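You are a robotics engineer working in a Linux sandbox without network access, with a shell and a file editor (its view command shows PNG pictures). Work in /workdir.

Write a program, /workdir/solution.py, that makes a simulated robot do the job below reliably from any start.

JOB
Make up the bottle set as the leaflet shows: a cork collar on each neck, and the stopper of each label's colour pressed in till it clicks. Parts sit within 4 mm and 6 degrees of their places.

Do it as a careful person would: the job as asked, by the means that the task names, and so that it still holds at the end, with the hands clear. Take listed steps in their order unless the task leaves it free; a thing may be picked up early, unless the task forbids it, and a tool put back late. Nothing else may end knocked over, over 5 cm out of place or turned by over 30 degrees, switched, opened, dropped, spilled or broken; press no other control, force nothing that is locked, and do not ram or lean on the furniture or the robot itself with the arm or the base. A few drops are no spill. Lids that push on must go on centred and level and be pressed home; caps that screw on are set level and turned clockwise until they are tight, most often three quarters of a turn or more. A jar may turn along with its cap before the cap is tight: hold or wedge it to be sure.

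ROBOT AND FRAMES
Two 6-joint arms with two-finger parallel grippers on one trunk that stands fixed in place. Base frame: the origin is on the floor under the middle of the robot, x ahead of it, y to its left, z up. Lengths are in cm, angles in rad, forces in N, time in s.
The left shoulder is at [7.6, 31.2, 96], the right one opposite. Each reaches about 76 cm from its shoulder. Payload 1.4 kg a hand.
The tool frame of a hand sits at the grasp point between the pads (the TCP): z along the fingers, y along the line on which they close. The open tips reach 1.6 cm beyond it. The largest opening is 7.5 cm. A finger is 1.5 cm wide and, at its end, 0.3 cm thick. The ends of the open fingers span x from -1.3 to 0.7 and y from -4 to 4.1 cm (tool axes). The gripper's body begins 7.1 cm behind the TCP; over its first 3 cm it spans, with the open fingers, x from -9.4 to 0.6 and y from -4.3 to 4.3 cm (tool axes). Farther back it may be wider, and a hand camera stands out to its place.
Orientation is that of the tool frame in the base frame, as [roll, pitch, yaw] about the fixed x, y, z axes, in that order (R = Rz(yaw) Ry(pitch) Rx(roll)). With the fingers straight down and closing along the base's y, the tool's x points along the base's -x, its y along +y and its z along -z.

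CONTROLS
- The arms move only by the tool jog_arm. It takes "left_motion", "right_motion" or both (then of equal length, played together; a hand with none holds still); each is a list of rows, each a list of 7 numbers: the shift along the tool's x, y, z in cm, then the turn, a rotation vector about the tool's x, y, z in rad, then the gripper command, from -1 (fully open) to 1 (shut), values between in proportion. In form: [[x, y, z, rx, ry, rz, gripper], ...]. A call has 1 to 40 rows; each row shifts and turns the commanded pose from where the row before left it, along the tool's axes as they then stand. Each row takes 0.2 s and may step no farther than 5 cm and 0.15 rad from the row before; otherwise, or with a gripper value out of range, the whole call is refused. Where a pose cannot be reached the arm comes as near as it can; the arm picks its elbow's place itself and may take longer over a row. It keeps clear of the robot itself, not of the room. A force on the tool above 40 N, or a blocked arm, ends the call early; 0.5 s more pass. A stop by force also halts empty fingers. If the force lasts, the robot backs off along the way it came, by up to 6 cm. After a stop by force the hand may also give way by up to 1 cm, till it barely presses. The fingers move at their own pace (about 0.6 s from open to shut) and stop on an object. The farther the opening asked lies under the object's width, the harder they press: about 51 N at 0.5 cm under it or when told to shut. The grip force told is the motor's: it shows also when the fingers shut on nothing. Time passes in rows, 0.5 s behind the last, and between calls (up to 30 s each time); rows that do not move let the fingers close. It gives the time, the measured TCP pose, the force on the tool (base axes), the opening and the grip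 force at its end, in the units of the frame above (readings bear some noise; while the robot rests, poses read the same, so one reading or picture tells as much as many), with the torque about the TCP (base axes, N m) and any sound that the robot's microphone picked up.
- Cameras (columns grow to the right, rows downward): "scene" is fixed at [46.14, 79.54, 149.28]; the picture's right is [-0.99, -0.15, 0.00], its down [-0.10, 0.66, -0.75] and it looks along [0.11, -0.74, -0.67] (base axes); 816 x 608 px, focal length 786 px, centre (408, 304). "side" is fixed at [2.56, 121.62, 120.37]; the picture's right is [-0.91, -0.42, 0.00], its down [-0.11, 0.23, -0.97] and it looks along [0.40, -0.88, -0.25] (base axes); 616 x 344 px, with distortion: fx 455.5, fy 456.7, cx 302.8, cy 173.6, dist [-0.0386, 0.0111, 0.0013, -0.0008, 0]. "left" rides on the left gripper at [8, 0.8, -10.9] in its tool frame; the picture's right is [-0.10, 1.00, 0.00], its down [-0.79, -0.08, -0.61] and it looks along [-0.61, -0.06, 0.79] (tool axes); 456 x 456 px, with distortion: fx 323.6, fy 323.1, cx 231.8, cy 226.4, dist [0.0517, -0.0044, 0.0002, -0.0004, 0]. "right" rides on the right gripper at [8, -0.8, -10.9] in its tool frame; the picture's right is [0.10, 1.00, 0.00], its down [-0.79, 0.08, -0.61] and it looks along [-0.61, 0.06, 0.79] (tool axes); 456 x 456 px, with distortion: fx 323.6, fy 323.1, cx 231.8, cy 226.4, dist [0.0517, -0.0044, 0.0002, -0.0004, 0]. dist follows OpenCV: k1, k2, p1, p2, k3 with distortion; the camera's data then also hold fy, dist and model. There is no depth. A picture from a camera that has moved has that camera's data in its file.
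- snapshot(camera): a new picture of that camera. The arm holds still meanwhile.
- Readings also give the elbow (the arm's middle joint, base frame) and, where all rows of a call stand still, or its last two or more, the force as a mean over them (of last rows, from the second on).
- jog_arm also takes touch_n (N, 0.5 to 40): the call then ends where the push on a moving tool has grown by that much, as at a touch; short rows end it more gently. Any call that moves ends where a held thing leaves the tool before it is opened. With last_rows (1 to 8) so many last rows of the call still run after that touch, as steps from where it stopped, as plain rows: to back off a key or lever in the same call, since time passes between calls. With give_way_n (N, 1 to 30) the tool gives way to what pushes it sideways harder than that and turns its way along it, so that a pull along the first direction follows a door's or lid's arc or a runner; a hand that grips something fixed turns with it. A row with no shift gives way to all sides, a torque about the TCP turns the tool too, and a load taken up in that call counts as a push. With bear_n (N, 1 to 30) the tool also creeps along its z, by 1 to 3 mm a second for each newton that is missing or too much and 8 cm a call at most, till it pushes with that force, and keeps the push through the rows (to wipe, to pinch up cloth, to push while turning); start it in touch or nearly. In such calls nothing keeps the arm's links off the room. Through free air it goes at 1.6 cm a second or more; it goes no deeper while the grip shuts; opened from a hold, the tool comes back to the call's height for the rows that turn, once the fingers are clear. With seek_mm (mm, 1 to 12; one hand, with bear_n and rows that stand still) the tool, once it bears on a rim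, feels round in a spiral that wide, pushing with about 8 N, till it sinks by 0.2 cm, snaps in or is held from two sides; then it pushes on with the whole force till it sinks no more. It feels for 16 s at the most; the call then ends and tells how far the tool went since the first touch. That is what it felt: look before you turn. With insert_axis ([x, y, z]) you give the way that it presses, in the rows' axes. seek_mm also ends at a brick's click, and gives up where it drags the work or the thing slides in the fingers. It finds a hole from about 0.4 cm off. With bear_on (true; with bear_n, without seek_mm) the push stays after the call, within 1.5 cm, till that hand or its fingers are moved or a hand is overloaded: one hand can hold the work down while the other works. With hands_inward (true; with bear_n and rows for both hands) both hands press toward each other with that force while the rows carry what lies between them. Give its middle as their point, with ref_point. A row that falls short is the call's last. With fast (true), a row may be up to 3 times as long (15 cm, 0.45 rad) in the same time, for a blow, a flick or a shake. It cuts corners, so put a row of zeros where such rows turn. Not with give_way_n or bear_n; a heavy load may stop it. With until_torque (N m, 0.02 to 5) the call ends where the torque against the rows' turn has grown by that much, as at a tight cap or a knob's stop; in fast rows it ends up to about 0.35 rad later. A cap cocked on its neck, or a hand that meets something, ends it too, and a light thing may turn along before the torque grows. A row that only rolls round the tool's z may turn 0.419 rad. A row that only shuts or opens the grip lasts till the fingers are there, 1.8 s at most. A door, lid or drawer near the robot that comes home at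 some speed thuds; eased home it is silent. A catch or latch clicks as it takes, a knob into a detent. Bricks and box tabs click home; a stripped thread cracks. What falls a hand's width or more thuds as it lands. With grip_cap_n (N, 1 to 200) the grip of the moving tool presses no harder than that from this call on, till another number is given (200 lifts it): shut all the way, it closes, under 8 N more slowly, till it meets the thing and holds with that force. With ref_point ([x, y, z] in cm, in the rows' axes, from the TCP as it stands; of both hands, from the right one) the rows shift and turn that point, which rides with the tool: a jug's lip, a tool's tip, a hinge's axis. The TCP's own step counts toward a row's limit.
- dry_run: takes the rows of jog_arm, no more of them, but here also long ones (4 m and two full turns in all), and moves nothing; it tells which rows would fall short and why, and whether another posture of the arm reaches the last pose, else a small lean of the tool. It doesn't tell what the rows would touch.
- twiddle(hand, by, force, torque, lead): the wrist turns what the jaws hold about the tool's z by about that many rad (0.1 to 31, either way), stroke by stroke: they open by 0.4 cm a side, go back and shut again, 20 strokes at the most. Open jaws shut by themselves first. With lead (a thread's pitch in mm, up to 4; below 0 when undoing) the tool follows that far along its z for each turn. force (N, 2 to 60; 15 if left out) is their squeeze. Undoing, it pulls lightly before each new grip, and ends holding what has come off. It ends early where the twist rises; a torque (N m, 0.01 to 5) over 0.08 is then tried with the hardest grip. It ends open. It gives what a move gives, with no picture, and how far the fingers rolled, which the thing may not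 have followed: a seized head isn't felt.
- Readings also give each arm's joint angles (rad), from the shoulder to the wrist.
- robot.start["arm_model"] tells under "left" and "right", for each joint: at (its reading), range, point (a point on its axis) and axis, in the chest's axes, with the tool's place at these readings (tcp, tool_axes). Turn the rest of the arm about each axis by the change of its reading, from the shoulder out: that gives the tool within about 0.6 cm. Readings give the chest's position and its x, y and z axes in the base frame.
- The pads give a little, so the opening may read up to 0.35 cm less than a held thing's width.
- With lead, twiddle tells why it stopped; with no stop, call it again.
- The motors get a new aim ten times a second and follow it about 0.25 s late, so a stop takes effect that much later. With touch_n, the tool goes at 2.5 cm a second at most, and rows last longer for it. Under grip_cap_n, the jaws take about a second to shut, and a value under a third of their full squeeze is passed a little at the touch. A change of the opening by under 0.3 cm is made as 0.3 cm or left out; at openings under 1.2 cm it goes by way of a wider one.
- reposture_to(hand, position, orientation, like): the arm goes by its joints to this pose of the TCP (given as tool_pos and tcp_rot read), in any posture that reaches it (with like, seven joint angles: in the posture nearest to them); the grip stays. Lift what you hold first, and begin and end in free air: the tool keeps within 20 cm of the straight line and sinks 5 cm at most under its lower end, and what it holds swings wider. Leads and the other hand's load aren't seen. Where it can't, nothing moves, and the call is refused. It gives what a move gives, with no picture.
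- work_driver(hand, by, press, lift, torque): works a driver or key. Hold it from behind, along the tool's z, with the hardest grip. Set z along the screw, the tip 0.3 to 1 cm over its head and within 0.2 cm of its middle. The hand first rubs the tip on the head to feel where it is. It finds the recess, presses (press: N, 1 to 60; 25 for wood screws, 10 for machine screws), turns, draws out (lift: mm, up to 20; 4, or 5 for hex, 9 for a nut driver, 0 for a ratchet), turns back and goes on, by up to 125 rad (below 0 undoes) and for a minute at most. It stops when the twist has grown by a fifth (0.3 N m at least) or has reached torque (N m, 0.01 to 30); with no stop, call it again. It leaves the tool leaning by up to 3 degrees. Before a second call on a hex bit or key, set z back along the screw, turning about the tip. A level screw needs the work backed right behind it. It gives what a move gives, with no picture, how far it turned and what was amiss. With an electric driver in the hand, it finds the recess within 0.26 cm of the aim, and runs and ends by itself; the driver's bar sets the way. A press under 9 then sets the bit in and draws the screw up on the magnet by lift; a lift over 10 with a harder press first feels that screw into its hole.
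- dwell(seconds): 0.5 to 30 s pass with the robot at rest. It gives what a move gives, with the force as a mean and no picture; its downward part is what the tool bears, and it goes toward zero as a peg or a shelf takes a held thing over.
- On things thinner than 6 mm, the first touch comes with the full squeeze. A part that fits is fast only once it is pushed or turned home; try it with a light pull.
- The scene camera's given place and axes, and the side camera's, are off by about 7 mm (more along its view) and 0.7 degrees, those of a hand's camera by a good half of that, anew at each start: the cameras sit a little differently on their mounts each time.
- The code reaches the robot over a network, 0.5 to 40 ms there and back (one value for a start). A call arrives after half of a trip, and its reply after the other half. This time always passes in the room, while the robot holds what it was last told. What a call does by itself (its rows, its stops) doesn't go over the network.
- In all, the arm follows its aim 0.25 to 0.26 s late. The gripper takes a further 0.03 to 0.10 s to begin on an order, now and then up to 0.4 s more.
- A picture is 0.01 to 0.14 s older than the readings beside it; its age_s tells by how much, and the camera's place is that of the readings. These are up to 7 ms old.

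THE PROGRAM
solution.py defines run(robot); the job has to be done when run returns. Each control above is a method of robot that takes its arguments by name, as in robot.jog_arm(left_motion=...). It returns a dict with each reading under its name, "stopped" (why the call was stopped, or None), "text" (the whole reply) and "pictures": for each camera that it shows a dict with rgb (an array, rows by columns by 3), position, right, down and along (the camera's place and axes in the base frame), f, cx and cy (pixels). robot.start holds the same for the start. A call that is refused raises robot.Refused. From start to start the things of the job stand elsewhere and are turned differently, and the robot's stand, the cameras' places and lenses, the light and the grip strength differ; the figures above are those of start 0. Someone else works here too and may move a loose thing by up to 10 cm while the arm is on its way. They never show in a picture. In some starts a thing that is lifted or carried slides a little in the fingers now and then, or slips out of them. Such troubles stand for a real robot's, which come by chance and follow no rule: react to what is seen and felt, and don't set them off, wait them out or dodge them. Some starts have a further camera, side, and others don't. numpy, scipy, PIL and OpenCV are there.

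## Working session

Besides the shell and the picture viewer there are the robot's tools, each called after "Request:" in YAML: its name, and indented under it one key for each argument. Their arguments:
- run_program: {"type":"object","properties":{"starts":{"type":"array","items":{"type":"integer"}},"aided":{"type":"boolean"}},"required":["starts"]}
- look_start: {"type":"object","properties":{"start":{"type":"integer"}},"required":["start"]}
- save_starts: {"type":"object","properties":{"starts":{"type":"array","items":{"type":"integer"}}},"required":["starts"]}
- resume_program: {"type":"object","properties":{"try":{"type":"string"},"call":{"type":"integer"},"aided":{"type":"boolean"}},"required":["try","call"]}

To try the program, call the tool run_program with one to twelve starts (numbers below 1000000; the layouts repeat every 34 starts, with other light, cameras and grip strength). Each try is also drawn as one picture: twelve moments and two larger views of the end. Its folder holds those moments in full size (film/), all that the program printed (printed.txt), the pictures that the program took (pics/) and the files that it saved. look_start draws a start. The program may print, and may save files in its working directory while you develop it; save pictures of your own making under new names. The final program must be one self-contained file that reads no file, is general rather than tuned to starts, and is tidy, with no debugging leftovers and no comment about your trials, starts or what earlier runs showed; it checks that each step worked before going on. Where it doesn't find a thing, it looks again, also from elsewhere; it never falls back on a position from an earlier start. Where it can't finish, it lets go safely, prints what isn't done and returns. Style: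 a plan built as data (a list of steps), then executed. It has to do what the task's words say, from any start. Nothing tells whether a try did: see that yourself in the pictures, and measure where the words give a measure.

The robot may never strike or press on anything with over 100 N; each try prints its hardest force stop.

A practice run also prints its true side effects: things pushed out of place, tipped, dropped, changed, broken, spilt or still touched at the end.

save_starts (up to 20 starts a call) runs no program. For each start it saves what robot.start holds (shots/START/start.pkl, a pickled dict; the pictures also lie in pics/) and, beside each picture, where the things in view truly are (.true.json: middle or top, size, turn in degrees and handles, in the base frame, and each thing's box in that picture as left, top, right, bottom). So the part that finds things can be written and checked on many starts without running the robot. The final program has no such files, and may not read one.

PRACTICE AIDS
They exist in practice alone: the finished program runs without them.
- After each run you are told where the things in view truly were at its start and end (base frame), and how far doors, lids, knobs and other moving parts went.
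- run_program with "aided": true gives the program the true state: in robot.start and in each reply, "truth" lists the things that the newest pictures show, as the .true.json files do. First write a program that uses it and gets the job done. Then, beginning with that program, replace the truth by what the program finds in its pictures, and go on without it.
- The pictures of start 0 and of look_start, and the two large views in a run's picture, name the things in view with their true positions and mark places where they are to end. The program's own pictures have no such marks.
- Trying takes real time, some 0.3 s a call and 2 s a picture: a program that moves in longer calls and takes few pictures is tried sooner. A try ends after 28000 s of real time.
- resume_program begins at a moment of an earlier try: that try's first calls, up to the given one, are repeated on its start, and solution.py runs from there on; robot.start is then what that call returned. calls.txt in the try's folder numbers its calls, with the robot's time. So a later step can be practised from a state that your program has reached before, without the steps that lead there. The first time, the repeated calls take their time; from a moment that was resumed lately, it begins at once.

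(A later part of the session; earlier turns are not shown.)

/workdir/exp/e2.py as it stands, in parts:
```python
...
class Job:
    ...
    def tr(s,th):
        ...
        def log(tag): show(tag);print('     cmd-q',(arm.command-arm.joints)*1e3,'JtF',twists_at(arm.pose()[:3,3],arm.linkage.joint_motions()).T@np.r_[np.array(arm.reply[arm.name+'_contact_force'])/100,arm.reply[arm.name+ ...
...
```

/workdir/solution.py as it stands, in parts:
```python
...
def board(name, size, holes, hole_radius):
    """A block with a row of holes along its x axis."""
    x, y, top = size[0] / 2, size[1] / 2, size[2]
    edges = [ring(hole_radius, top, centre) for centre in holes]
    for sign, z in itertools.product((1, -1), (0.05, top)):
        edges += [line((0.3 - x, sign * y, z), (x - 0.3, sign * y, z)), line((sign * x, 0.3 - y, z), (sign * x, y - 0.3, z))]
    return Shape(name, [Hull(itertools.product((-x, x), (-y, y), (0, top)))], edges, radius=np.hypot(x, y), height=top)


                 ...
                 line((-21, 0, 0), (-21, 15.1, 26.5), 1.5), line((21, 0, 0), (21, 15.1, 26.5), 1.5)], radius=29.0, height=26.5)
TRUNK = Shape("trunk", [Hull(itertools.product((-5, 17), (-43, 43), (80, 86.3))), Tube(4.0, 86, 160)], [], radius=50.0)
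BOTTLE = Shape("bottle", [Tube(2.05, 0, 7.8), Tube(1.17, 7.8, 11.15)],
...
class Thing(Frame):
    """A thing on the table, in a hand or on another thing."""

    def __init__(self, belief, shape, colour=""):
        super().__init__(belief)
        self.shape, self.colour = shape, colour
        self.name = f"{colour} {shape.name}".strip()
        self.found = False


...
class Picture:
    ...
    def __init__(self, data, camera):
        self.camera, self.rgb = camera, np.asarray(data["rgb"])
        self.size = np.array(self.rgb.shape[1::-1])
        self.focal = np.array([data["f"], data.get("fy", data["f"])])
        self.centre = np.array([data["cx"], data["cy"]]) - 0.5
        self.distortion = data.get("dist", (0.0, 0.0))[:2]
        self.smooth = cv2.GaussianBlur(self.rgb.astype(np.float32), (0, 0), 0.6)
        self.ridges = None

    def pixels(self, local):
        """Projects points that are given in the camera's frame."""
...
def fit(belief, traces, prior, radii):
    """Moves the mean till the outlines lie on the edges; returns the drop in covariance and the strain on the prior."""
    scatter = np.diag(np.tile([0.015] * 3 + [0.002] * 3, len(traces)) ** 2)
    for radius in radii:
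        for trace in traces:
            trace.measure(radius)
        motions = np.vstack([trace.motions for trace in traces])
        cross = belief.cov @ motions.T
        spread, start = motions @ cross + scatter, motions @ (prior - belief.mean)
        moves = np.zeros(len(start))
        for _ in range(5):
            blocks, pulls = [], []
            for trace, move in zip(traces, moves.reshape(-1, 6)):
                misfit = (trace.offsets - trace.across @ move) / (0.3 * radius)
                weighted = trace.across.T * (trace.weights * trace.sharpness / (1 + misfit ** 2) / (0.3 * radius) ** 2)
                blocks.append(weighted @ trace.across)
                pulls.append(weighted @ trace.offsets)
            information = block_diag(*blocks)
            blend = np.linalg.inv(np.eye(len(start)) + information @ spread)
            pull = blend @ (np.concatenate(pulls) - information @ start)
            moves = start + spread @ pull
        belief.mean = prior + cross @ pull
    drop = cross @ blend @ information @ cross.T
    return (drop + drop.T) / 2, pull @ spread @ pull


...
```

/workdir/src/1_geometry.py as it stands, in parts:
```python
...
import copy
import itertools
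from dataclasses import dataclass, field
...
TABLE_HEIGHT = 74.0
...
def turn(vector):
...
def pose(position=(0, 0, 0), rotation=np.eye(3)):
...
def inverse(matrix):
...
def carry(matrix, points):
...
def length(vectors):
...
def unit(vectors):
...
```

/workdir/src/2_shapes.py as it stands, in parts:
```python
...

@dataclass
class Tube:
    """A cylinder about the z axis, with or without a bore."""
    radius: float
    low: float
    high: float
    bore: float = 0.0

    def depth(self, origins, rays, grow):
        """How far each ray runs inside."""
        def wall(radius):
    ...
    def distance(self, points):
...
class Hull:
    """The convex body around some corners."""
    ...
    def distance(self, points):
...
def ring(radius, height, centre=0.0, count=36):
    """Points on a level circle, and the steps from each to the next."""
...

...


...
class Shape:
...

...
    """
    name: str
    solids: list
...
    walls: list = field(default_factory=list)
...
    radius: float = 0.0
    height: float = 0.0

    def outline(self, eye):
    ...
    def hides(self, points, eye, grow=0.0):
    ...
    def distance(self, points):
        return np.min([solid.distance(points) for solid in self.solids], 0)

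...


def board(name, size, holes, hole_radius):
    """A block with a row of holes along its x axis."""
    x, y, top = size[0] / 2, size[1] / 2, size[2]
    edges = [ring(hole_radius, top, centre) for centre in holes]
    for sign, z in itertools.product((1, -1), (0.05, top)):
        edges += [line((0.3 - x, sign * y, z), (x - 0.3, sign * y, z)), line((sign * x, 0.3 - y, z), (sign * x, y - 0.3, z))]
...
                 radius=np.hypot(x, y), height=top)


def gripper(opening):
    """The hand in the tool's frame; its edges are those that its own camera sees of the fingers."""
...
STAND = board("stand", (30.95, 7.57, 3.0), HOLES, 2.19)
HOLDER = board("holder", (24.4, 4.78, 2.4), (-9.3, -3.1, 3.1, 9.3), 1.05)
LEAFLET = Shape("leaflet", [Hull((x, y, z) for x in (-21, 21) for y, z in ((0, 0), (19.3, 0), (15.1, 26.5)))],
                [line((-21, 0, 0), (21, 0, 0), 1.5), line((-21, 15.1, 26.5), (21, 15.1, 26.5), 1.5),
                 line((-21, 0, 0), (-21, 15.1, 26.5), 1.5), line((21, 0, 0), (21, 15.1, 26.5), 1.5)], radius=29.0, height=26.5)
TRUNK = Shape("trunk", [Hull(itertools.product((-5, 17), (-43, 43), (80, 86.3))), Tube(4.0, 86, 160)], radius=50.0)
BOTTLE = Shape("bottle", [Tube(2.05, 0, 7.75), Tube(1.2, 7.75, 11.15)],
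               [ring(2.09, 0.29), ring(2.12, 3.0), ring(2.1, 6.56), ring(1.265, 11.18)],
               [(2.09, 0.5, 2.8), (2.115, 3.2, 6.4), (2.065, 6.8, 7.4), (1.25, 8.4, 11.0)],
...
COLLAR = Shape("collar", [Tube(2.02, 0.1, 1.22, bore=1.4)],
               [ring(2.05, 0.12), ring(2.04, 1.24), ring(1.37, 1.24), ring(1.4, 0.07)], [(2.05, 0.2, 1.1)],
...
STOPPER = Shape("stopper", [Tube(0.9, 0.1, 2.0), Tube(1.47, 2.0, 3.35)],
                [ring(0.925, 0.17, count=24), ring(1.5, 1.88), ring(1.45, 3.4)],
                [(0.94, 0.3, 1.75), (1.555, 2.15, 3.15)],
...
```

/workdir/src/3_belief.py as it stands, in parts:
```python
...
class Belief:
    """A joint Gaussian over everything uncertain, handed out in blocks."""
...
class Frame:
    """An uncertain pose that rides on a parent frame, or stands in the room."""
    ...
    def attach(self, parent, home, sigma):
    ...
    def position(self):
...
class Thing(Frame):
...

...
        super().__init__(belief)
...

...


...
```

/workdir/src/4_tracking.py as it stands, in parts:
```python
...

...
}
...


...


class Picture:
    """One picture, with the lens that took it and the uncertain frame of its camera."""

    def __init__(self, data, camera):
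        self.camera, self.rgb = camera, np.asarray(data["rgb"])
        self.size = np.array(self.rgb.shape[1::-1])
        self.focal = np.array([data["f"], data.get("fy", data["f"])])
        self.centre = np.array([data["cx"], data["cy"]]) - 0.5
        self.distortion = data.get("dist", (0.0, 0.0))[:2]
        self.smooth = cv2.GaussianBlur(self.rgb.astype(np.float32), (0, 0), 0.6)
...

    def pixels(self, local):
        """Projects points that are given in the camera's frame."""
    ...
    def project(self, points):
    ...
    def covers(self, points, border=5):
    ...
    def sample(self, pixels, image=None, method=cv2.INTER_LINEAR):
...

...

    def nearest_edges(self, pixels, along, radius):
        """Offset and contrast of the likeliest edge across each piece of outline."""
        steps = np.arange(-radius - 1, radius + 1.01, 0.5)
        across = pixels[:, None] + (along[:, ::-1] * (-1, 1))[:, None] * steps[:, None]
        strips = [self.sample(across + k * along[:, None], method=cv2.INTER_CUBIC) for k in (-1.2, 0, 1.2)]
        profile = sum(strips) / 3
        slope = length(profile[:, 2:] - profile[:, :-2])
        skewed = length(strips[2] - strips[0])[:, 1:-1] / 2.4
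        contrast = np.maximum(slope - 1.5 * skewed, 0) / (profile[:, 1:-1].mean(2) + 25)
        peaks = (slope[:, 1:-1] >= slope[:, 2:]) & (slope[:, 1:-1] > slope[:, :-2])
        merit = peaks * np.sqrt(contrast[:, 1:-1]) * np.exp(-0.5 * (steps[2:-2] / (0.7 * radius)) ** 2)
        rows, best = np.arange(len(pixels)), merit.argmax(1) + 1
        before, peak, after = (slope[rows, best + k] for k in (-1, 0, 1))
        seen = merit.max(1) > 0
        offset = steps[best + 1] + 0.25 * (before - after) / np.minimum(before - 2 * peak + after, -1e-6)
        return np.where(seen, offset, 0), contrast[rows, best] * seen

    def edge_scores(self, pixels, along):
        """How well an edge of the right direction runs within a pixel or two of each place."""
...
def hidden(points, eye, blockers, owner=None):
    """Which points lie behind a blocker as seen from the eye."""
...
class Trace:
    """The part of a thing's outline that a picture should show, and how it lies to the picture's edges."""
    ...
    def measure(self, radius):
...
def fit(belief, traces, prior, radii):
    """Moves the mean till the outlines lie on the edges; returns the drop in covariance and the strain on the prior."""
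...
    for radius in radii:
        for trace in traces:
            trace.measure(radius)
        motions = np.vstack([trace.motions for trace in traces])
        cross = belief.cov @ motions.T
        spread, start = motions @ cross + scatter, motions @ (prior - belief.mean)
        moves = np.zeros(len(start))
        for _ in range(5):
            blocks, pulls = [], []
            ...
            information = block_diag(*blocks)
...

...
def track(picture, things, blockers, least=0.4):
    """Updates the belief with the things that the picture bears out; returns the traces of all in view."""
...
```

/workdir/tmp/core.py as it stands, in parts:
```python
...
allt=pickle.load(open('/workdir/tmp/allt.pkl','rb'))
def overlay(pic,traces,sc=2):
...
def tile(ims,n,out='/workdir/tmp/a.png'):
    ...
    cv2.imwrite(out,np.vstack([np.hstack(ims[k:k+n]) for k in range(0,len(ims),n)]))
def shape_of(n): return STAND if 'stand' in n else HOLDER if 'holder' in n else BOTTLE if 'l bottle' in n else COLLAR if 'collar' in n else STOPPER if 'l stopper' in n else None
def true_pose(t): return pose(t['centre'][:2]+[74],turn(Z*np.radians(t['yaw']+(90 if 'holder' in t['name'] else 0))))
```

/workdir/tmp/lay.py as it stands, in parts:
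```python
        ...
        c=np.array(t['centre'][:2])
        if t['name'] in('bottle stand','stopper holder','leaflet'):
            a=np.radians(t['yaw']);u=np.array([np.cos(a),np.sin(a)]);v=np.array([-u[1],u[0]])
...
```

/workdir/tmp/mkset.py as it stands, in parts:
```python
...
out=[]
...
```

```bash
cd /workdir && export OMP_NUM_THREADS=1 OPENBLAS_NUM_THREADS=1
python3 - <<'E'
s=open('src/2_shapes.py').read()
s=s.replace('''@dataclass
class Shape:
    """What a thing fills, and the edges that it shows; walls are the flanks of its round parts."""
    name: str
    solids: list
    edges: list
    walls: list = field(default_factory=list)
    radius: float = 0.0
    height: float = 0.0
''','''def front(radius, *heights):
    """Points on the side of a round part that faces along x."""
    return np.array([(radius * np.cos(angle), radius * np.sin(angle), z) for angle in (-0.8, 0, 0.8) for z in heights])


@dataclass(eq=False)
class Shape:
    """What a thing fills, the edges that it shows, its patches of one colour, and the tilts that it can rest at.

    Walls are the flanks of its round parts.
    """
    name: str
    solids: list
    edges: list = field(default_factory=list)
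    walls: list = field(default_factory=list)
    patches: list = field(default_factory=list)
    tilts: tuple = (0.0,)
    radius: float = 0.0
    height: float = 0.0
''')
s=s.replace('''        return np.min([solid.distance(points) for solid in self.solids], 0)
''','''        return np.min([solid.distance(points) for solid in self.solids], 0)

    def resting(self, tilt, heading, place=(0.0, 0.0)):
        """The pose on the table, tilted toward a heading, with the middle over a place."""
        rotation = turn(Z * heading) @ turn(Y * tilt)
        middle = rotation @ Z * self.height / 2
        lowest = min((points @ rotation[2]).min() for points, _ in self.edges) if tilt else 0.0
        return pose((place[0] - middle[0], place[1] - middle[1], TABLE_HEIGHT - lowest), rotation)
''')
s=s.replace('''    return Shape(name, [Hull(itertools.product((-x, x), (-y, y), (0, top)))], edges, radius=np.hypot(x, y), height=top)
''','''    between = np.r_[holes, holes[-1] - holes[0] + holes[1]] - (holes[1] - holes[0]) / 2
    patches = [np.array([(u, v, top) for u in between.clip(1 - x, x - 1) for v in (0.9 - y, 0, y - 0.9)]),
               np.array([(u, v, top) for u in holes for v in (-0.3 * hole_radius, 0.3 * hole_radius)]),
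               np.array([(u, v, 0) for u in holes for v in (-y - 3, y + 3)] + [(-x - 3, 0, 0), (x + 3, 0, 0)])]
    return Shape(name, [Hull(itertools.product((-x, x), (-y, y), (0, top)))], edges, [], patches,
                 radius=np.hypot(x, y), height=top)
''')
s=s.replace("Tube(4.0, 86, 160)], [], radius","Tube(4.0, 86, 160)], radius")
s=s.replace("(1.25, 8.4, 11.0)], radius=2.1, height=11.2)","(1.25, 8.4, 11.0)],\n               [front(2.12, 3.6, 4.8, 6.0), front(1.25, 8.6, 9.5, 10.4)], (0.0, np.pi / 2), radius=2.1, height=11.2)")
s=s.replace("[(2.05, 0.2, 1.1)], radius=2.05, height=1.3)","[(2.05, 0.2, 1.1)],\n               [np.vstack([ring(1.7, 1.3, count=8)[0], front(2.05, 0.7)])], (0.0, np.pi / 2), radius=2.05, height=1.3)").replace("ring(1.4, 0.07)],\n               [(2.05","ring(1.4, 0.07)], [(2.05")
s=s.replace("(1.555, 2.15, 3.15)], radius=1.56, height=3.4)","(1.555, 2.15, 3.15)],\n                [np.vstack([ring(0.9, 3.4, count=4)[0], front(1.56, 2.4, 3.0)]), front(0.94, 0.4, 0.8)],\n                (0.0, 1.24, np.pi), radius=1.56, height=3.4)")
open('src/2_shapes.py','w').write(s)
s=open('src/3_belief.py').read()
s=s.replace('''    """A thing on the table, in a hand or on another thing."""

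    def __init__(self, belief, shape, colour=""):
        super().__init__(belief)
        self.shape, self.colour = shape, colour
        self.name = f"{colour} {shape.name}".strip()
        self.found = False
''','''    """A thing on the table, in a hand or on another thing; its paints are the colours of its shape's patches."""

    def __init__(self, belief, shape, colour="", paints=()):
        super().__init__(belief)
        self.shape, self.paints, self.name = shape, paints, f"{colour} {shape.name}".strip()
        self.found = self.missed = False

    def middle(self):
        return carry(self.pose(), Z * self.shape.height / 2)
''')
open('src/3_belief.py','w').write(s)
s=open('src/4_tracking.py').read()
s=s.replace('''class Picture:
''','''PAINTS = {  # ranges of log(red / green), log(blue / green) and log(brightness), all against the table's colour
    "red": ((0.3, 1.6), (-0.15, 0.15), (-1.6, 0.2)),
    "black": ((-0.03, 0.1), (-0.1, 0.05), (-2.3, -0.9)),
    "white": ((-0.05, 0.06), (-0.08, 0.05), (-0.7, 0.6)),
    "yellow": ((0.05, 0.3), (-2.2, -0.6), (-1.3, 0.3)),
    "green": ((-0.7, -0.1), (-0.7, -0.08), (-1.7, -0.7)),
    "brown": ((0.16, 0.7), (-0.7, -0.06), (-1.8, -0.9)),
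    "blue": ((-0.35, 0.02), (0.2, 1.0), (-1.7, -0.6)),
    "clear": ((-0.1, 0.02), (-0.1, 0.02), (-0.9, 0.1)),
    "cork": ((0.12, 0.33), (-0.46, -0.16), (-1.7, -0.1)),
    "dark wood": ((0.08, 0.32), (-0.3, -0.05), (-1.0, -0.3)),
    "pale wood": ((0.1, 0.25), (-0.38, -0.12), (-0.35, 0.05)),
    "hollow": ((0.15, 0.45), (-0.5, -0.08), (-2.8, -1.0)),
    "brass": ((0.1, 0.22), (-0.8, -0.36), (-1.2, 0.1)),
}
WORK_AREA = ((12.0, 84.0), (-70.0, 70.0))


def table_grid(spacing):
    xs, ys = np.meshgrid(*(np.arange(low, high, spacing) for low, high in WORK_AREA))
    return np.c_[xs.ravel(), ys.ravel(), np.full(xs.size, TABLE_HEIGHT)]


class Picture:
''',1)
s=s.replace('''        self.ridges = None

''','''        self.ridges, self.tints, self.likenesses = None, None, {}

''',1)
s=s.replace('''    def nearest_edges(''','''    def likeness(self, paint, points):
        """How like a paint the picture is where the points lie, from 0 to 1."""
        if self.tints is None:
            grid = table_grid(1.0)
            colours = np.vstack([self.sample(self.project(grid))[self.covers(grid)], self.smooth[::40, ::40].reshape(-1, 3)])
            colours = colours[np.argsort(np.ptp(np.log(colours + 4), axis=1).clip(0.45), kind="stable")[:len(colours) * 2 // 3]]
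            shades = self.smooth / np.median(colours[colours.sum(1) >= np.median(colours.sum(1))], 0).clip(1) + 0.05
            self.tints = np.log(np.dstack([shades[..., 0] / shades[..., 1], shades[..., 2] / shades[..., 1], shades.mean(2)]))
        if paint not in self.likenesses:
            low, high = np.transpose(PAINTS[paint])
            beyond = (self.tints - self.tints.clip(low, high)) / (0.05, 0.06, 0.2)
            self.likenesses[paint] = np.exp(-0.5 * (beyond ** 2).sum(2)).astype(np.float32)
        return self.sample(self.project(points), self.likenesses[paint])

    def nearest_edges(''',1)
s=s.replace('''    scatter = np.diag(np.tile([0.015] * 3 + [0.002] * 3, len(traces)) ** 2)
''','''    depths = [0.004 * np.r_[trace.thing.middle() - trace.picture.camera.position(), 0, 0, 0] for trace in traces]
    scatter = block_diag(*(np.diag(np.square([0.015] * 3 + [0.002] * 3)) + np.outer(depth, depth) for depth in depths))
''')
open('src/4_tracking.py','w').write(s)
E
cat > src/5_finding.py <<'E'
# ------------------------------------------------------------------ finding

def facing(places, eye):
    """Spins poses of a round part about its axis till their x axis faces the eye."""
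    axes, toward = places[:, :3, 2], eye - places[:, :3, 3]
    fronts = unit(toward - axes * (toward * axes).sum(1, keepdims=True))
    spun = places.copy()
    spun[:, :3, 0], spun[:, :3, 1] = fronts, np.cross(axes, fronts)
    return spun


def spread_over(places, points):
    """The points as each of many poses carries them."""
    return points @ places[:, :3, :3].transpose(0, 2, 1) + places[:, None, :3, 3]


def paint_match(picture, thing, blockers):
    """How well the patches that the picture should show of a thing have their colours."""
    eye, matches = picture.camera.position(), []
    place = facing(thing.pose()[None], eye)[0] if thing.shape.walls else thing.pose()
    for patch, paint in zip(thing.shape.patches, thing.paints):
        points = carry(place, patch)
        shown = picture.covers(points) & ~hidden(points, eye, blockers, thing)
        if shown.mean() > 0.3:
            matches.append(picture.likeness(paint, points[shown]).mean())
    return float(np.prod(matches) ** (1 / len(matches))) if matches else 0.5


def rough_merits(picture, thing, places):
    """A quick rating of many poses of about the same tilt, by colours and edges."""
    eye, shape = picture.camera.position(), thing.shape
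    places = facing(places, eye) if shape.walls else places
    own_eye, colours = carry(inverse(places[len(places) // 2]), eye), np.ones(len(places))
    for patch, paint in zip(shape.patches, thing.paints):
        colours *= (0.1 + 0.9 * picture.likeness(paint, spread_over(places, patch)).mean(1)) ** (1 / len(thing.paints))
    likely = np.flatnonzero(colours > max(0.3, 0.6 * colours.max()))
    merits = np.zeros(len(places))
    points, steps = shape.outline(own_eye)
    shown = np.flatnonzero(~shape.hides(points, own_eye))
    shown = shown[::1 + len(shown) // 48]
    for some in np.array_split(likely, 1 + len(likely) // 5000) if len(likely) else []:
        starts = spread_over(places[some], points[shown])
        pixels = picture.project(starts)
        along = picture.project(spread_over(places[some], (points + 0.1 * steps)[shown])) - pixels
        inside = ((pixels > 0) & (pixels < picture.size)).all(-1)
        merits[some] = colours[some] * (0.15 + (picture.edge_scores(pixels, along) * inside).mean(1))
    return merits


def resting_places(picture, thing, tilt, blockers, centre, reach):
    """Batches of the poses within reach of a centre in which a thing could rest in view."""
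    shape, eye = thing.shape, picture.camera.position()
    if shape is LEAFLET:
        spacing, headings = 0.6, np.radians(np.arange(-105, -75, 1.5))
    elif not shape.walls:
        spacing, headings = 1.0, np.radians(np.arange(0, 180, 5))
    else:
        spacing, headings = 0.4, np.radians(np.arange(0, 360, 15)) if 0 < tilt < np.pi else [0.0]
    grid = table_grid(spacing)
    grid = grid[length(grid[:, :2] - centre[:2]) < reach]
    for blocker in blockers:
        if blocker.shape in (STAND, HOLDER) and shape.walls:
            grid[blocker.shape.distance(carry(inverse(blocker.pose()), grid + Z)) < 0, 2] += blocker.shape.height
    middles = grid + Z * (carry(shape.resting(tilt, 0), Z * shape.height / 2)[2] - TABLE_HEIGHT)
    seen = picture.covers(middles, 0)
    seen[seen] = ~hidden(middles[seen] + Z * 0.5, eye, blockers) | (not shape.walls)
    for heading in headings if seen.any() else []:
        places = np.tile(shape.resting(tilt, heading), (seen.sum(), 1, 1))
        places[:, :3, 3] += grid[seen] - Z * TABLE_HEIGHT
        yield places


def slack(shape, place, shift):
    """Doubts of a resting pose: along the table, and about the vertical where that shows."""
    turning = 0.0 if shape.walls and abs(place[2, 2]) > 0.9 else shift / shape.radius
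    return shift, shift, 0.0, 0.0, 0.0, min(turning, 0.15)


def examine(picture, thing, place, blockers):
    """Fits a thing to the picture from a rough pose, leaving the belief alone; returns a merit and the fitted pose."""
    scratch = Belief()
    view, trial = copy.copy(picture), Thing(scratch, thing.shape, paints=thing.paints)
    view.camera = Frame(scratch, None, picture.camera.pose(), [0.05] * 3 + [0.002] * 3)
    trial.attach(None, place, slack(thing.shape, place, 0.3 if thing.shape.walls else 1.0))
    trace = track(view, [trial], blockers + [trial], least=0.2).get(trial)
    if trace is None or any(blocker.shape.distance(carry(inverse(blocker.pose()), trial.middle())) < 0.4 for blocker in blockers):
        return 0.0, place
    return trace.support * paint_match(view, trial, blockers + [trial]) * min(1, trace.share / 0.7), trial.pose()


def find(picture, thing, blockers, tilts, centre, reach):
    """The merit and pose of the best match for a thing in a picture."""
    found = []
    for tilt in tilts:
        merits, places = [np.zeros(0)], [np.zeros((0, 4, 4))]
        for batch in resting_places(picture, thing, tilt, blockers, centre, reach):
            rated = rough_merits(picture, thing, batch)
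            best = np.argsort(-rated)[:300]
            merits.append(rated[best])
            places.append(batch[best])
        merits, places = np.concatenate(merits), np.concatenate(places)
        marks = spread_over(places, np.array([[0, 0, 0], Z * thing.shape.height]))
        for _ in range(4):
            if merits.max(initial=0) > 0.1:
                best = merits.argmax()
                found.append(examine(picture, thing, places[best], blockers))
                merits[length(marks - marks[best]).max(1) < 2] = 0
    return max(found, key=lambda match: match[0], default=(0.0, None))


E
sed -i 's/^import itertools/import copy\nimport itertools/' src/1_geometry.py
cat > tmp/t5.py <<'E'
from core import *
D=pickle.load(open('set.pkl','rb'));kind=sys.argv[1];part=int(sys.argv[2]);D=[e for e in D if (e['cam']==kind or kind=='hand' and e['hand'])][part::int(sys.argv[3])]
SET=(("green","red"),("brown","black"),("blue","white"),("clear","yellow"));out=[]
for e in D:
    b=Belief();p=Picture(e['pic'],Frame(b,None,e['pose']));t0=time.time()
    T=[Thing(b,STAND,'',('dark wood','hollow','white')),Thing(b,HOLDER,'',('pale wood','hollow','white')),Thing(b,LEAFLET)]+[Thing(b,BOTTLE,g,(l,g)) for g,l in SET]+[Thing(b,STOPPER,l,(l,'cork')) for g,l in SET]+[Thing(b,COLLAR,'cork',('cork',)) for _ in range(5)]
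    bl=[Thing(b,TRUNK)]
    if e['hand']: h=Thing(b,gripper(e['hand'][1]));h.attach(None,e['hand'][0],np.zeros(6));bl.append(h)
    s=''
    for th in T:
        t1=time.time();m,P=find(p,th,bl,(0.,),np.array([60,0,0]) if th.shape is LEAFLET else np.array([45,0,0]),35 if th.shape is LEAFLET else 80)
        c=[t for t in allt[e['start']] if t['name'].split()[-1]==th.shape.name and (th.shape not in(BOTTLE,STOPPER) or t['name'].split()[0]==th.name.split()[0])]
        tp=[true_pose(t)@pose((0,-9.65*(th.shape is LEAFLET),0)) for t in c]
        err=min(length(P[:3,3]-q[:3,3]) for q in tp) if P is not None else 99
        th.attach(None,tp[0],np.zeros(6));tr=Trace(p,th,bl+[th]);sh=tr.share
        out.append((th.name,m,err,sh,e['start'],time.time()-t1))
        if m>.3: th.attach(None,P,np.zeros(6));bl.append(th)
        s+=' %.2f%s'%(m,' ' if err<1.2 else '!' if m>.3 else '-')
    if len(sys.argv)>4: print('%2d'%e['start'],e['tag'][:4],s,'%.0fs'%(time.time()-t0),flush=True)
pickle.dump(out,open(f'f_{kind}{part}.pkl','wb'))
E
cd tmp; (timeout 550 python3 t5.py scene 0 2 v > o0.txt 2>&1 &) ; timeout 550 python3 t5.py scene 1 2 v > o1.txt 2>&1; sleep 15; cat o0.txt o1.txt
```

```text
Traceback (most recent call last):
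  File "/workdir/tmp/t5.py", line 14, in <module>
    err=min(length(P[:3,3]-q[:3,3]) for q in tp) if P is not None else 99
        ~~~^^^^^^^^^^^^^^^^^^^^^^^^^^^^^^^^^^^^^
ValueError: min() iterable argument is empty
Traceback (most recent call last):
  File "/workdir/tmp/t5.py", line 14, in <module>
    err=min(length(P[:3,3]-q[:3,3]) for q in tp) if P is not None else 99
        ~~~^^^^^^^^^^^^^^^^^^^^^^^^^^^^^^^^^^^^^
ValueError: min() iterable argument is empty
```

```bash
cd /workdir/tmp && export OMP_NUM_THREADS=1 OPENBLAS_NUM_THREADS=1; python3 - <<'E'
from core import *
for i in range(40):
    n=[t['name'] for t in allt[i]]
    if len(n)!=15: print(i,len(n),[k for k in('bottle stand','stopper holder','leaflet') if k not in n],sum('collar' in k for k in n),sum('l stopper' in k for k in n),sum('l bottle' in k for k in n))
s=open('t5.py').read()
s=s.replace("for t in c]\n","for t in c] or [pose((0,0,-99))]\n")
open('t5.py','w').write(s)
E
(timeout 550 python3 t5.py scene 0 2 v > o0.txt 2>&1 &) ; timeout 550 python3 t5.py scene 1 2 v > o1.txt 2>&1; sleep 15; cat o0.txt o1.txt
```

```text
0 13 ['stopper holder', 'leaflet'] 4 4 4
1 14 ['leaflet'] 4 4 4
2 14 ['leaflet'] 4 4 4
3 14 ['leaflet'] 4 4 4
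5 14 ['leaflet'] 4 4 4
6 14 ['leaflet'] 4 4 4
7 14 ['leaflet'] 4 4 4
9 14 ['leaflet'] 4 4 4
11 14 ['leaflet'] 4 4 4
13 14 ['leaflet'] 4 4 4
15 14 ['leaflet'] 4 4 4
17 14 ['leaflet'] 4 4 4
19 14 ['leaflet'] 4 4 4
20 14 ['leaflet'] 4 4 4
21 14 ['leaflet'] 4 4 4
25 14 ['leaflet'] 4 4 4
26 14 ['leaflet'] 4 4 4
27 14 ['leaflet'] 4 4 4
28 14 ['leaflet'] 4 4 4
31 13 ['stopper holder', 'leaflet'] 4 4 4
32 14 ['leaflet'] 4 4 4
33 14 ['leaflet'] 4 4 4
34 14 ['leaflet'] 4 4 4
35 14 ['leaflet'] 4 4 4
36 14 ['leaflet'] 4 4 4
37 14 ['leaflet'] 4 4 4
39 14 ['leaflet'] 4 4 4
 0 star  0.88  0.75! 0.37! 0.87  0.70  0.85  0.85  0.85  0.86  0.79  0.76  0.85  0.84  0.83  0.83  0.00  10s
 2 star  0.90  0.80  0.46! 0.90  0.90  0.82  0.86  0.67  0.73  0.79  0.69  0.88  0.86  0.85  0.84  0.00  10s
 4 star  0.85  0.88  0.47  0.68  0.81  0.83  0.75  0.54  0.79  0.72  0.53  0.83  0.79  0.78  0.76  0.00  9s
 6 star  0.76  0.84  0.45! 0.00- 0.87  0.02- 0.02- 0.58  0.75  0.76  0.02- 0.85  0.84  0.09- 0.09- 0.09- 7s
 8 star  0.92  0.90  0.43  0.81  0.79  0.84  0.57  0.38  0.55  0.37  0.39  0.79  0.78  0.77  0.75  0.00  9s
10 star  0.89  0.86  0.37! 0.91  0.57  0.51! 0.81  0.14- 0.66  0.24- 0.05- 0.82  0.42! 0.32! 0.24- 0.24- 8s
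12 star  0.89  0.86  0.46! 0.85  0.87  0.91  0.85  0.71  0.28- 0.53  0.00- 0.90  0.80  0.26- 0.26- 0.26- 9s
14 star  0.92  0.81  0.43  0.82! 0.30! 0.84  0.71  0.62  0.27- 0.57  0.71  0.88  0.83  0.83  0.81  0.00  8s
16 star  0.87  0.86  0.45! 0.86  0.88  0.92  0.77  0.77  0.74  0.70  0.75  0.90  0.88  0.83  0.82  0.00  9s
18 star  0.93  0.88  0.31! 0.44  0.87  0.84  0.85  0.71  0.82  0.81  0.74  0.86  0.83  0.81  0.23- 0.23- 7s
20 star  0.97  0.82  0.47! 0.56  0.78  0.91  0.74  0.69  0.75  0.65  0.66  0.84  0.83  0.83  0.82  0.00  9s
22 star  0.91  0.83  0.39  0.87  0.89  0.82  0.63  0.60  0.28- 0.55  0.58  0.84  0.84  0.82  0.78  0.00  8s
24 star  0.88  0.83  0.41  0.58  0.83  0.86  0.74  0.12- 0.27- 0.28- 0.65  0.89  0.86  0.86  0.85  0.00  8s
26 star  0.87  0.90  0.46! 0.00- 0.11- 0.83  0.43  0.46  0.22- 0.78  0.61  0.84  0.83  0.82  0.25- 0.25- 7s
28 star  0.80  0.75  0.34! 0.77  0.76  0.88  0.71  0.35  0.20- 0.21- 0.00- 0.84  0.84  0.40! 0.33! 0.00  9s
30 star  0.89  0.92  0.43! 0.00- 0.15- 0.81  0.04- 0.65  0.70  0.17- 0.04- 0.86  0.83  0.80  0.26- 0.26- 7s
32 star  0.97  0.83  0.43! 0.91  0.90  0.86  0.80  0.60  0.56  0.43  0.56  0.89  0.87  0.87  0.83  0.00  8s
34 star  0.67  0.71  0.38! 0.75  0.51  0.84  0.08- 0.70  0.61  0.80  0.77  0.80  0.74  0.73  0.70  0.00  9s
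36 star  0.88  0.77  0.38! 0.89! 0.83! 0.80! 0.70  0.38  0.64  0.70  0.67  0.86  0.79  0.79  0.46  0.00  9s
38 star  0.91  0.79  0.44! 0.87! 0.80! 0.84  0.60! 0.79  0.68  0.79  0.63  0.85  0.85  0.84  0.84  0.00  9s
 0 park  0.88  0.80! 0.36! 0.86  0.68  0.85  0.85  0.86  0.86  0.79  0.76  0.85  0.85  0.84  0.83  0.00  10s
 3 park  0.94  0.82  0.42! 0.75  0.77  0.85  0.74  0.32  0.24- 0.61  0.58  0.78  0.78  0.74  0.73  0.00  10s
 6 park  0.76  0.85  0.46! 0.00- 0.88! 0.01- 0.02- 0.58  0.76  0.75  0.01- 0.84  0.83  0.10- 0.10- 0.10- 7s
22 park  0.93  0.84  0.27  0.87  0.89  0.82  0.64  0.60  0.24- 0.51  0.56  0.85  0.84  0.84  0.77  0.00  8s
 1 star  0.90  0.79  0.29- 0.89! 0.88  0.85  0.73  0.46  0.74  0.71  0.55  0.85  0.85  0.83  0.83  0.00  8s
 3 star  0.92  0.86  0.41! 0.73  0.43  0.82  0.29  0.21- 0.24- 0.64  0.59  0.80  0.76  0.73  0.73  0.00  10s
 5 star  0.96  0.83  0.42! 0.79  0.88  0.68  0.79  0.83  0.73  0.63  0.68  0.87  0.87  0.86  0.80  0.00  10s
 7 star  0.90  0.86  0.47! 0.86  0.85  0.84  0.80  0.10- 0.13- 0.16- 0.02- 0.90  0.85  0.47! 0.21- 0.21- 7s
 9 star  0.88  0.39  0.42! 0.91  0.82  0.83  0.82! 0.04- 0.57  0.79  0.69  0.78  0.71  0.69  0.60  0.00  10s
11 star  0.91  0.52  0.46! 0.81  0.90  0.74  0.65  0.72  0.79  0.50  0.67  0.86  0.83  0.83  0.20- 0.20- 10s
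13 star  0.91  0.63  0.37! 0.75  0.31! 0.84  0.75  0.20- 0.78  0.67  0.76  0.82  0.79  0.35! 0.26- 0.26- 9s
15 star  0.89  0.84  0.41! 0.88  0.85  0.86  0.74  0.58  0.30! 0.54  0.68  0.85  0.84  0.83  0.26- 0.26- 9s
17 star  0.62  0.11- 0.39! 0.87  0.89  0.89  0.80  0.27  0.78  0.85  0.34  0.87  0.79  0.76  0.18- 0.18- 8s
19 star  0.85  0.73  0.35! 0.81  0.87  0.79  0.68  0.63  0.14- 0.25- 0.01- 0.84  0.75  0.37! 0.36! 0.00  9s
21 star  0.40  0.96  0.44! 0.27  0.77  0.87  0.48  0.68  0.68  0.25- 0.65  0.84  0.81  0.81  0.76  0.00  9s
23 star  0.87  0.87  0.34  0.75  0.77  0.85  0.69  0.54  0.73  0.56  0.63  0.81  0.78  0.78  0.75  0.00  8s
25 star  0.96  0.70  0.46! 0.76  0.83  0.87  0.74  0.77  0.73  0.72  0.76  0.89  0.84  0.76  0.71  0.00  9s
27 star  0.85  0.79  0.45! 0.84! 0.85  0.80  0.63  0.70  0.40  0.22- 0.57  0.85  0.84  0.82  0.79  0.00  10s
29 star  0.90  0.63  0.46! 0.75  0.83  0.92  0.80  0.73  0.23- 0.14- 0.68  0.86  0.79  0.71  0.70  0.00  9s
31 star  0.95  0.87! 0.45! 0.89  0.83  0.81! 0.77  0.67  0.13- 0.73  0.61  0.89  0.89  0.87  0.86  0.00  9s
33 star  0.51  0.38  0.38! 0.84  0.83  0.83  0.84  0.83  0.84  0.62  0.60  0.78  0.74  0.73  0.70  0.00  9s
35 star  0.89  0.86  0.38! 0.89  0.86  0.85  0.76! 0.38  0.73  0.70  0.63  0.90  0.85  0.83  0.82  0.00  8s
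37 star  0.89  0.76  0.38! 0.76  0.76  0.82  0.76  0.75  0.77  0.70  0.63  0.80  0.75  0.73  0.71  0.00  11s
39 star  0.88  0.88  0.33! 0.86! 0.83  0.87  0.73! 0.17- 0.21- 0.19- 0.67  0.89  0.88  0.86  0.33! 0.00  8s
 1 park  0.89  0.81  0.30! 0.73  0.14- 0.85  0.74! 0.44  0.74  0.74  0.57  0.86  0.86  0.84  0.39! 0.00  8s
 4 park  0.86  0.89  0.47  0.68  0.81  0.83  0.76  0.56  0.81  0.70  0.55  0.84  0.81  0.78  0.77  0.00  8s
12 park  0.92  0.85  0.46! 0.86  0.85  0.89  0.85  0.71  0.26- 0.51  0.02- 0.90  0.80  0.26- 0.26- 0.26- 9s
```

```bash
cd /workdir/tmp && export OMP_NUM_THREADS=1 OPENBLAS_NUM_THREADS=1; python3 - <<'E'
import pickle,numpy as np
R=pickle.load(open('f_scene0.pkl','rb'))+pickle.load(open('f_scene1.pkl','rb'))
print([(r[4],r[0],round(r[1],2),round(float(r[2]),1)) for r in R if r[1]>.3 and 1.2<r[2]<90])
E
cat > t6.py <<'E'
from core import *
D=pickle.load(open('set.pkl','rb'));SET=(("green","red"),("brown","black"),("blue","white"),("clear","yellow"));ims=[]
for a in sys.argv[2:]:
    e=[e for e in D if e['cam']==sys.argv[1] and e['start']==int(a.split('.')[0])][int((a+'.0').split('.')[1])]
    b=Belief();p=Picture(e['pic'],Frame(b,None,e['pose']))
    T=[Thing(b,STAND,'',('dark wood','hollow','white')),Thing(b,HOLDER,'',('pale wood','hollow','white')),Thing(b,LEAFLET)]+[Thing(b,BOTTLE,g,(l,g)) for g,l in SET]+[Thing(b,STOPPER,l,(l,'cork')) for g,l in SET]+[Thing(b,COLLAR,'cork',('cork',)) for _ in range(5)]
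    bl=[Thing(b,TRUNK)];tr=[]
    if e['hand']: h=Thing(b,gripper(e['hand'][1]));h.attach(None,e['hand'][0],np.zeros(6));bl.append(h)
    for th in T:
        m,P=find(p,th,bl,(0.,),np.array([60,0,0]) if th.shape is LEAFLET else np.array([45,0,0]),35 if th.shape is LEAFLET else 80)
        if m>.25: th.attach(None,P,np.zeros(6));bl.append(th);t=Trace(p,th,bl);t.measure(2);t.support=m;tr.append(t)
    im=overlay(p,tr,1)
    for t in allt[e['start']]: cv2.drawMarker(im,tuple(p.project(np.array(t['centre'])).astype(int)),(255,255,0),0,7)
    ims.append(im)
tile(ims,2)
E
python3 t6.py scene 10 36 14 28
```

```text
[(10, 'leaflet', np.float64(0.37), 41.6), (10, 'blue bottle', np.float64(0.51), 1.3), (10, 'cork collar', np.float64(0.42), 20.8), (10, 'cork collar', np.float64(0.32), 23.8), (12, 'leaflet', np.float64(0.46), 32.5), (14, 'green bottle', np.float64(0.82), 1.6), (14, 'brown bottle', np.float64(0.3), 2.9), (16, 'leaflet', np.float64(0.45), 10.3), (18, 'leaflet', np.float64(0.31), 5.5), (28, 'cork collar', np.float64(0.33), 33.1), (30, 'leaflet', np.float64(0.43), 37.5), (36, 'green bottle', np.float64(0.89), 1.4), (36, 'brown bottle', np.float64(0.83), 1.4), (36, 'blue bottle', np.float64(0.8), 1.6), (38, 'leaflet', np.float64(0.44), 1.5), (38, 'green bottle', np.float64(0.87), 1.3), (38, 'brown bottle', np.float64(0.8), 1.7), (38, 'clear bottle', np.float64(0.6), 1.4), (6, 'brown bottle', np.float64(0.88), 1.3), (1, 'green bottle', np.float64(0.89), 1.4), (7, 'cork collar', np.float64(0.47), 23.9), (9, 'clear bottle', np.float64(0.82), 1.3), (13, 'brown bottle', np.float64(0.31), 53.3), (13, 'cork collar', np.float64(0.35), 14.2), (15, 'black stopper', np.float64(0.3), 33.1), (19, 'cork collar', np.float64(0.37), 35.6), (19, 'cork collar', np.float64(0.36), 43.0),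 (27, 'green bottle', np.float64(0.84), 1.3), (29, 'leaflet', np.float64(0.46), 1.4), (31, 'blue bottle', np.float64(0.81), 1.3), (35, 'clear bottle', np.float64(0.76), 1.3), (39, 'green bottle', np.float64(0.86), 1.4), (39, 'clear bottle', np.float64(0.73), 1.4), (39, 'cork collar', np.float64(0.33), 22.1), (1, 'clear bottle', np.float64(0.74), 1.7), (1, 'cork collar', np.float64(0.39), 28.0), (12, 'leaflet', np.float64(0.46), 32.5)]
```

View /workdir/tmp/a.png

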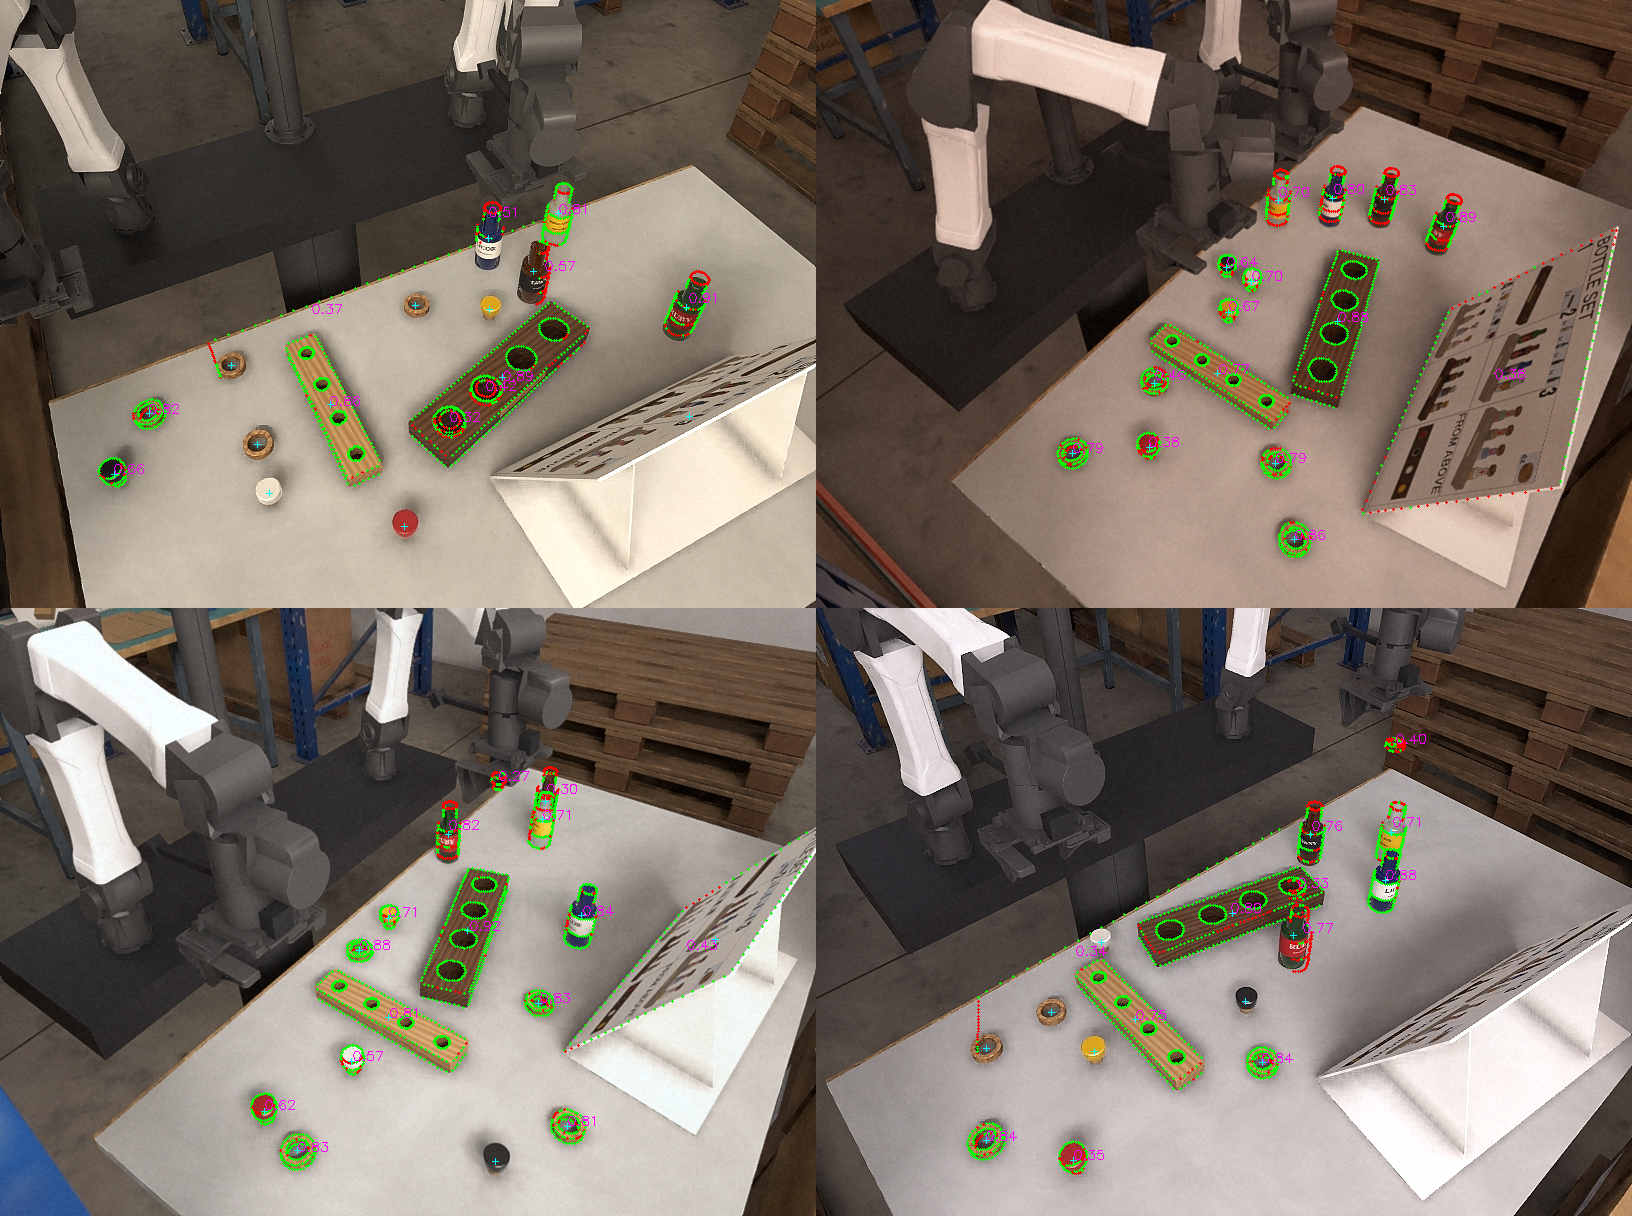

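```bash
cd /workdir/tmp && export OMP_NUM_THREADS=1 OPENBLAS_NUM_THREADS=1; cat > lf.py <<'E'
from core import *
D=pickle.load(open('set.pkl','rb'));ims=[];c=[]
for e in D:
    t=[t for t in allt[e['start']] if t['name']=='leaflet']
    if not t: continue
    b=Belief();p=Picture(e['pic'],Frame(b,None,e['pose']));P=true_pose(t[0])@pose((0,-9.65,0));up=unit(np.array([0,15.1,26.5]))
    u,v=np.meshgrid(np.arange(-23,23,.066),np.arange(32,-2,-.066));pts=carry(P,u[...,None]*X+v[...,None]*up);n=P[:3,:3]@np.cross(X,up)
    d=e['pose'][:3,3]-pts.mean((0,1));q=p.covers(pts).mean()**3*(unit(d)@n)*p.focal[0]/length(d);c.append((q,e['start'],p,pts))
c.sort(key=lambda x:-x[0]);seen=set()
for q,s,p,pts in c:
    if s in seen: continue
    seen.add(s);im=p.sample(p.project(pts)).astype(np.uint8)[...,::-1].copy()
    for x in range(-20,21,5): cv2.putText(im,str(x),(int((x+23)/.066)-8,510),0,.4,(0,0,255));im[::6,int((x+23)/.066)]=(0,0,255)
    for y in range(0,31,5): cv2.putText(im,str(y),(0,int((32-y)/.066)),0,.4,(0,0,255));im[int((32-y)/.066),::6]=(0,0,255)
    ims.append(im)
    if len(ims)==2: break
tile(ims,2)
E
python3 lf.py
```

```text
(no output)
```

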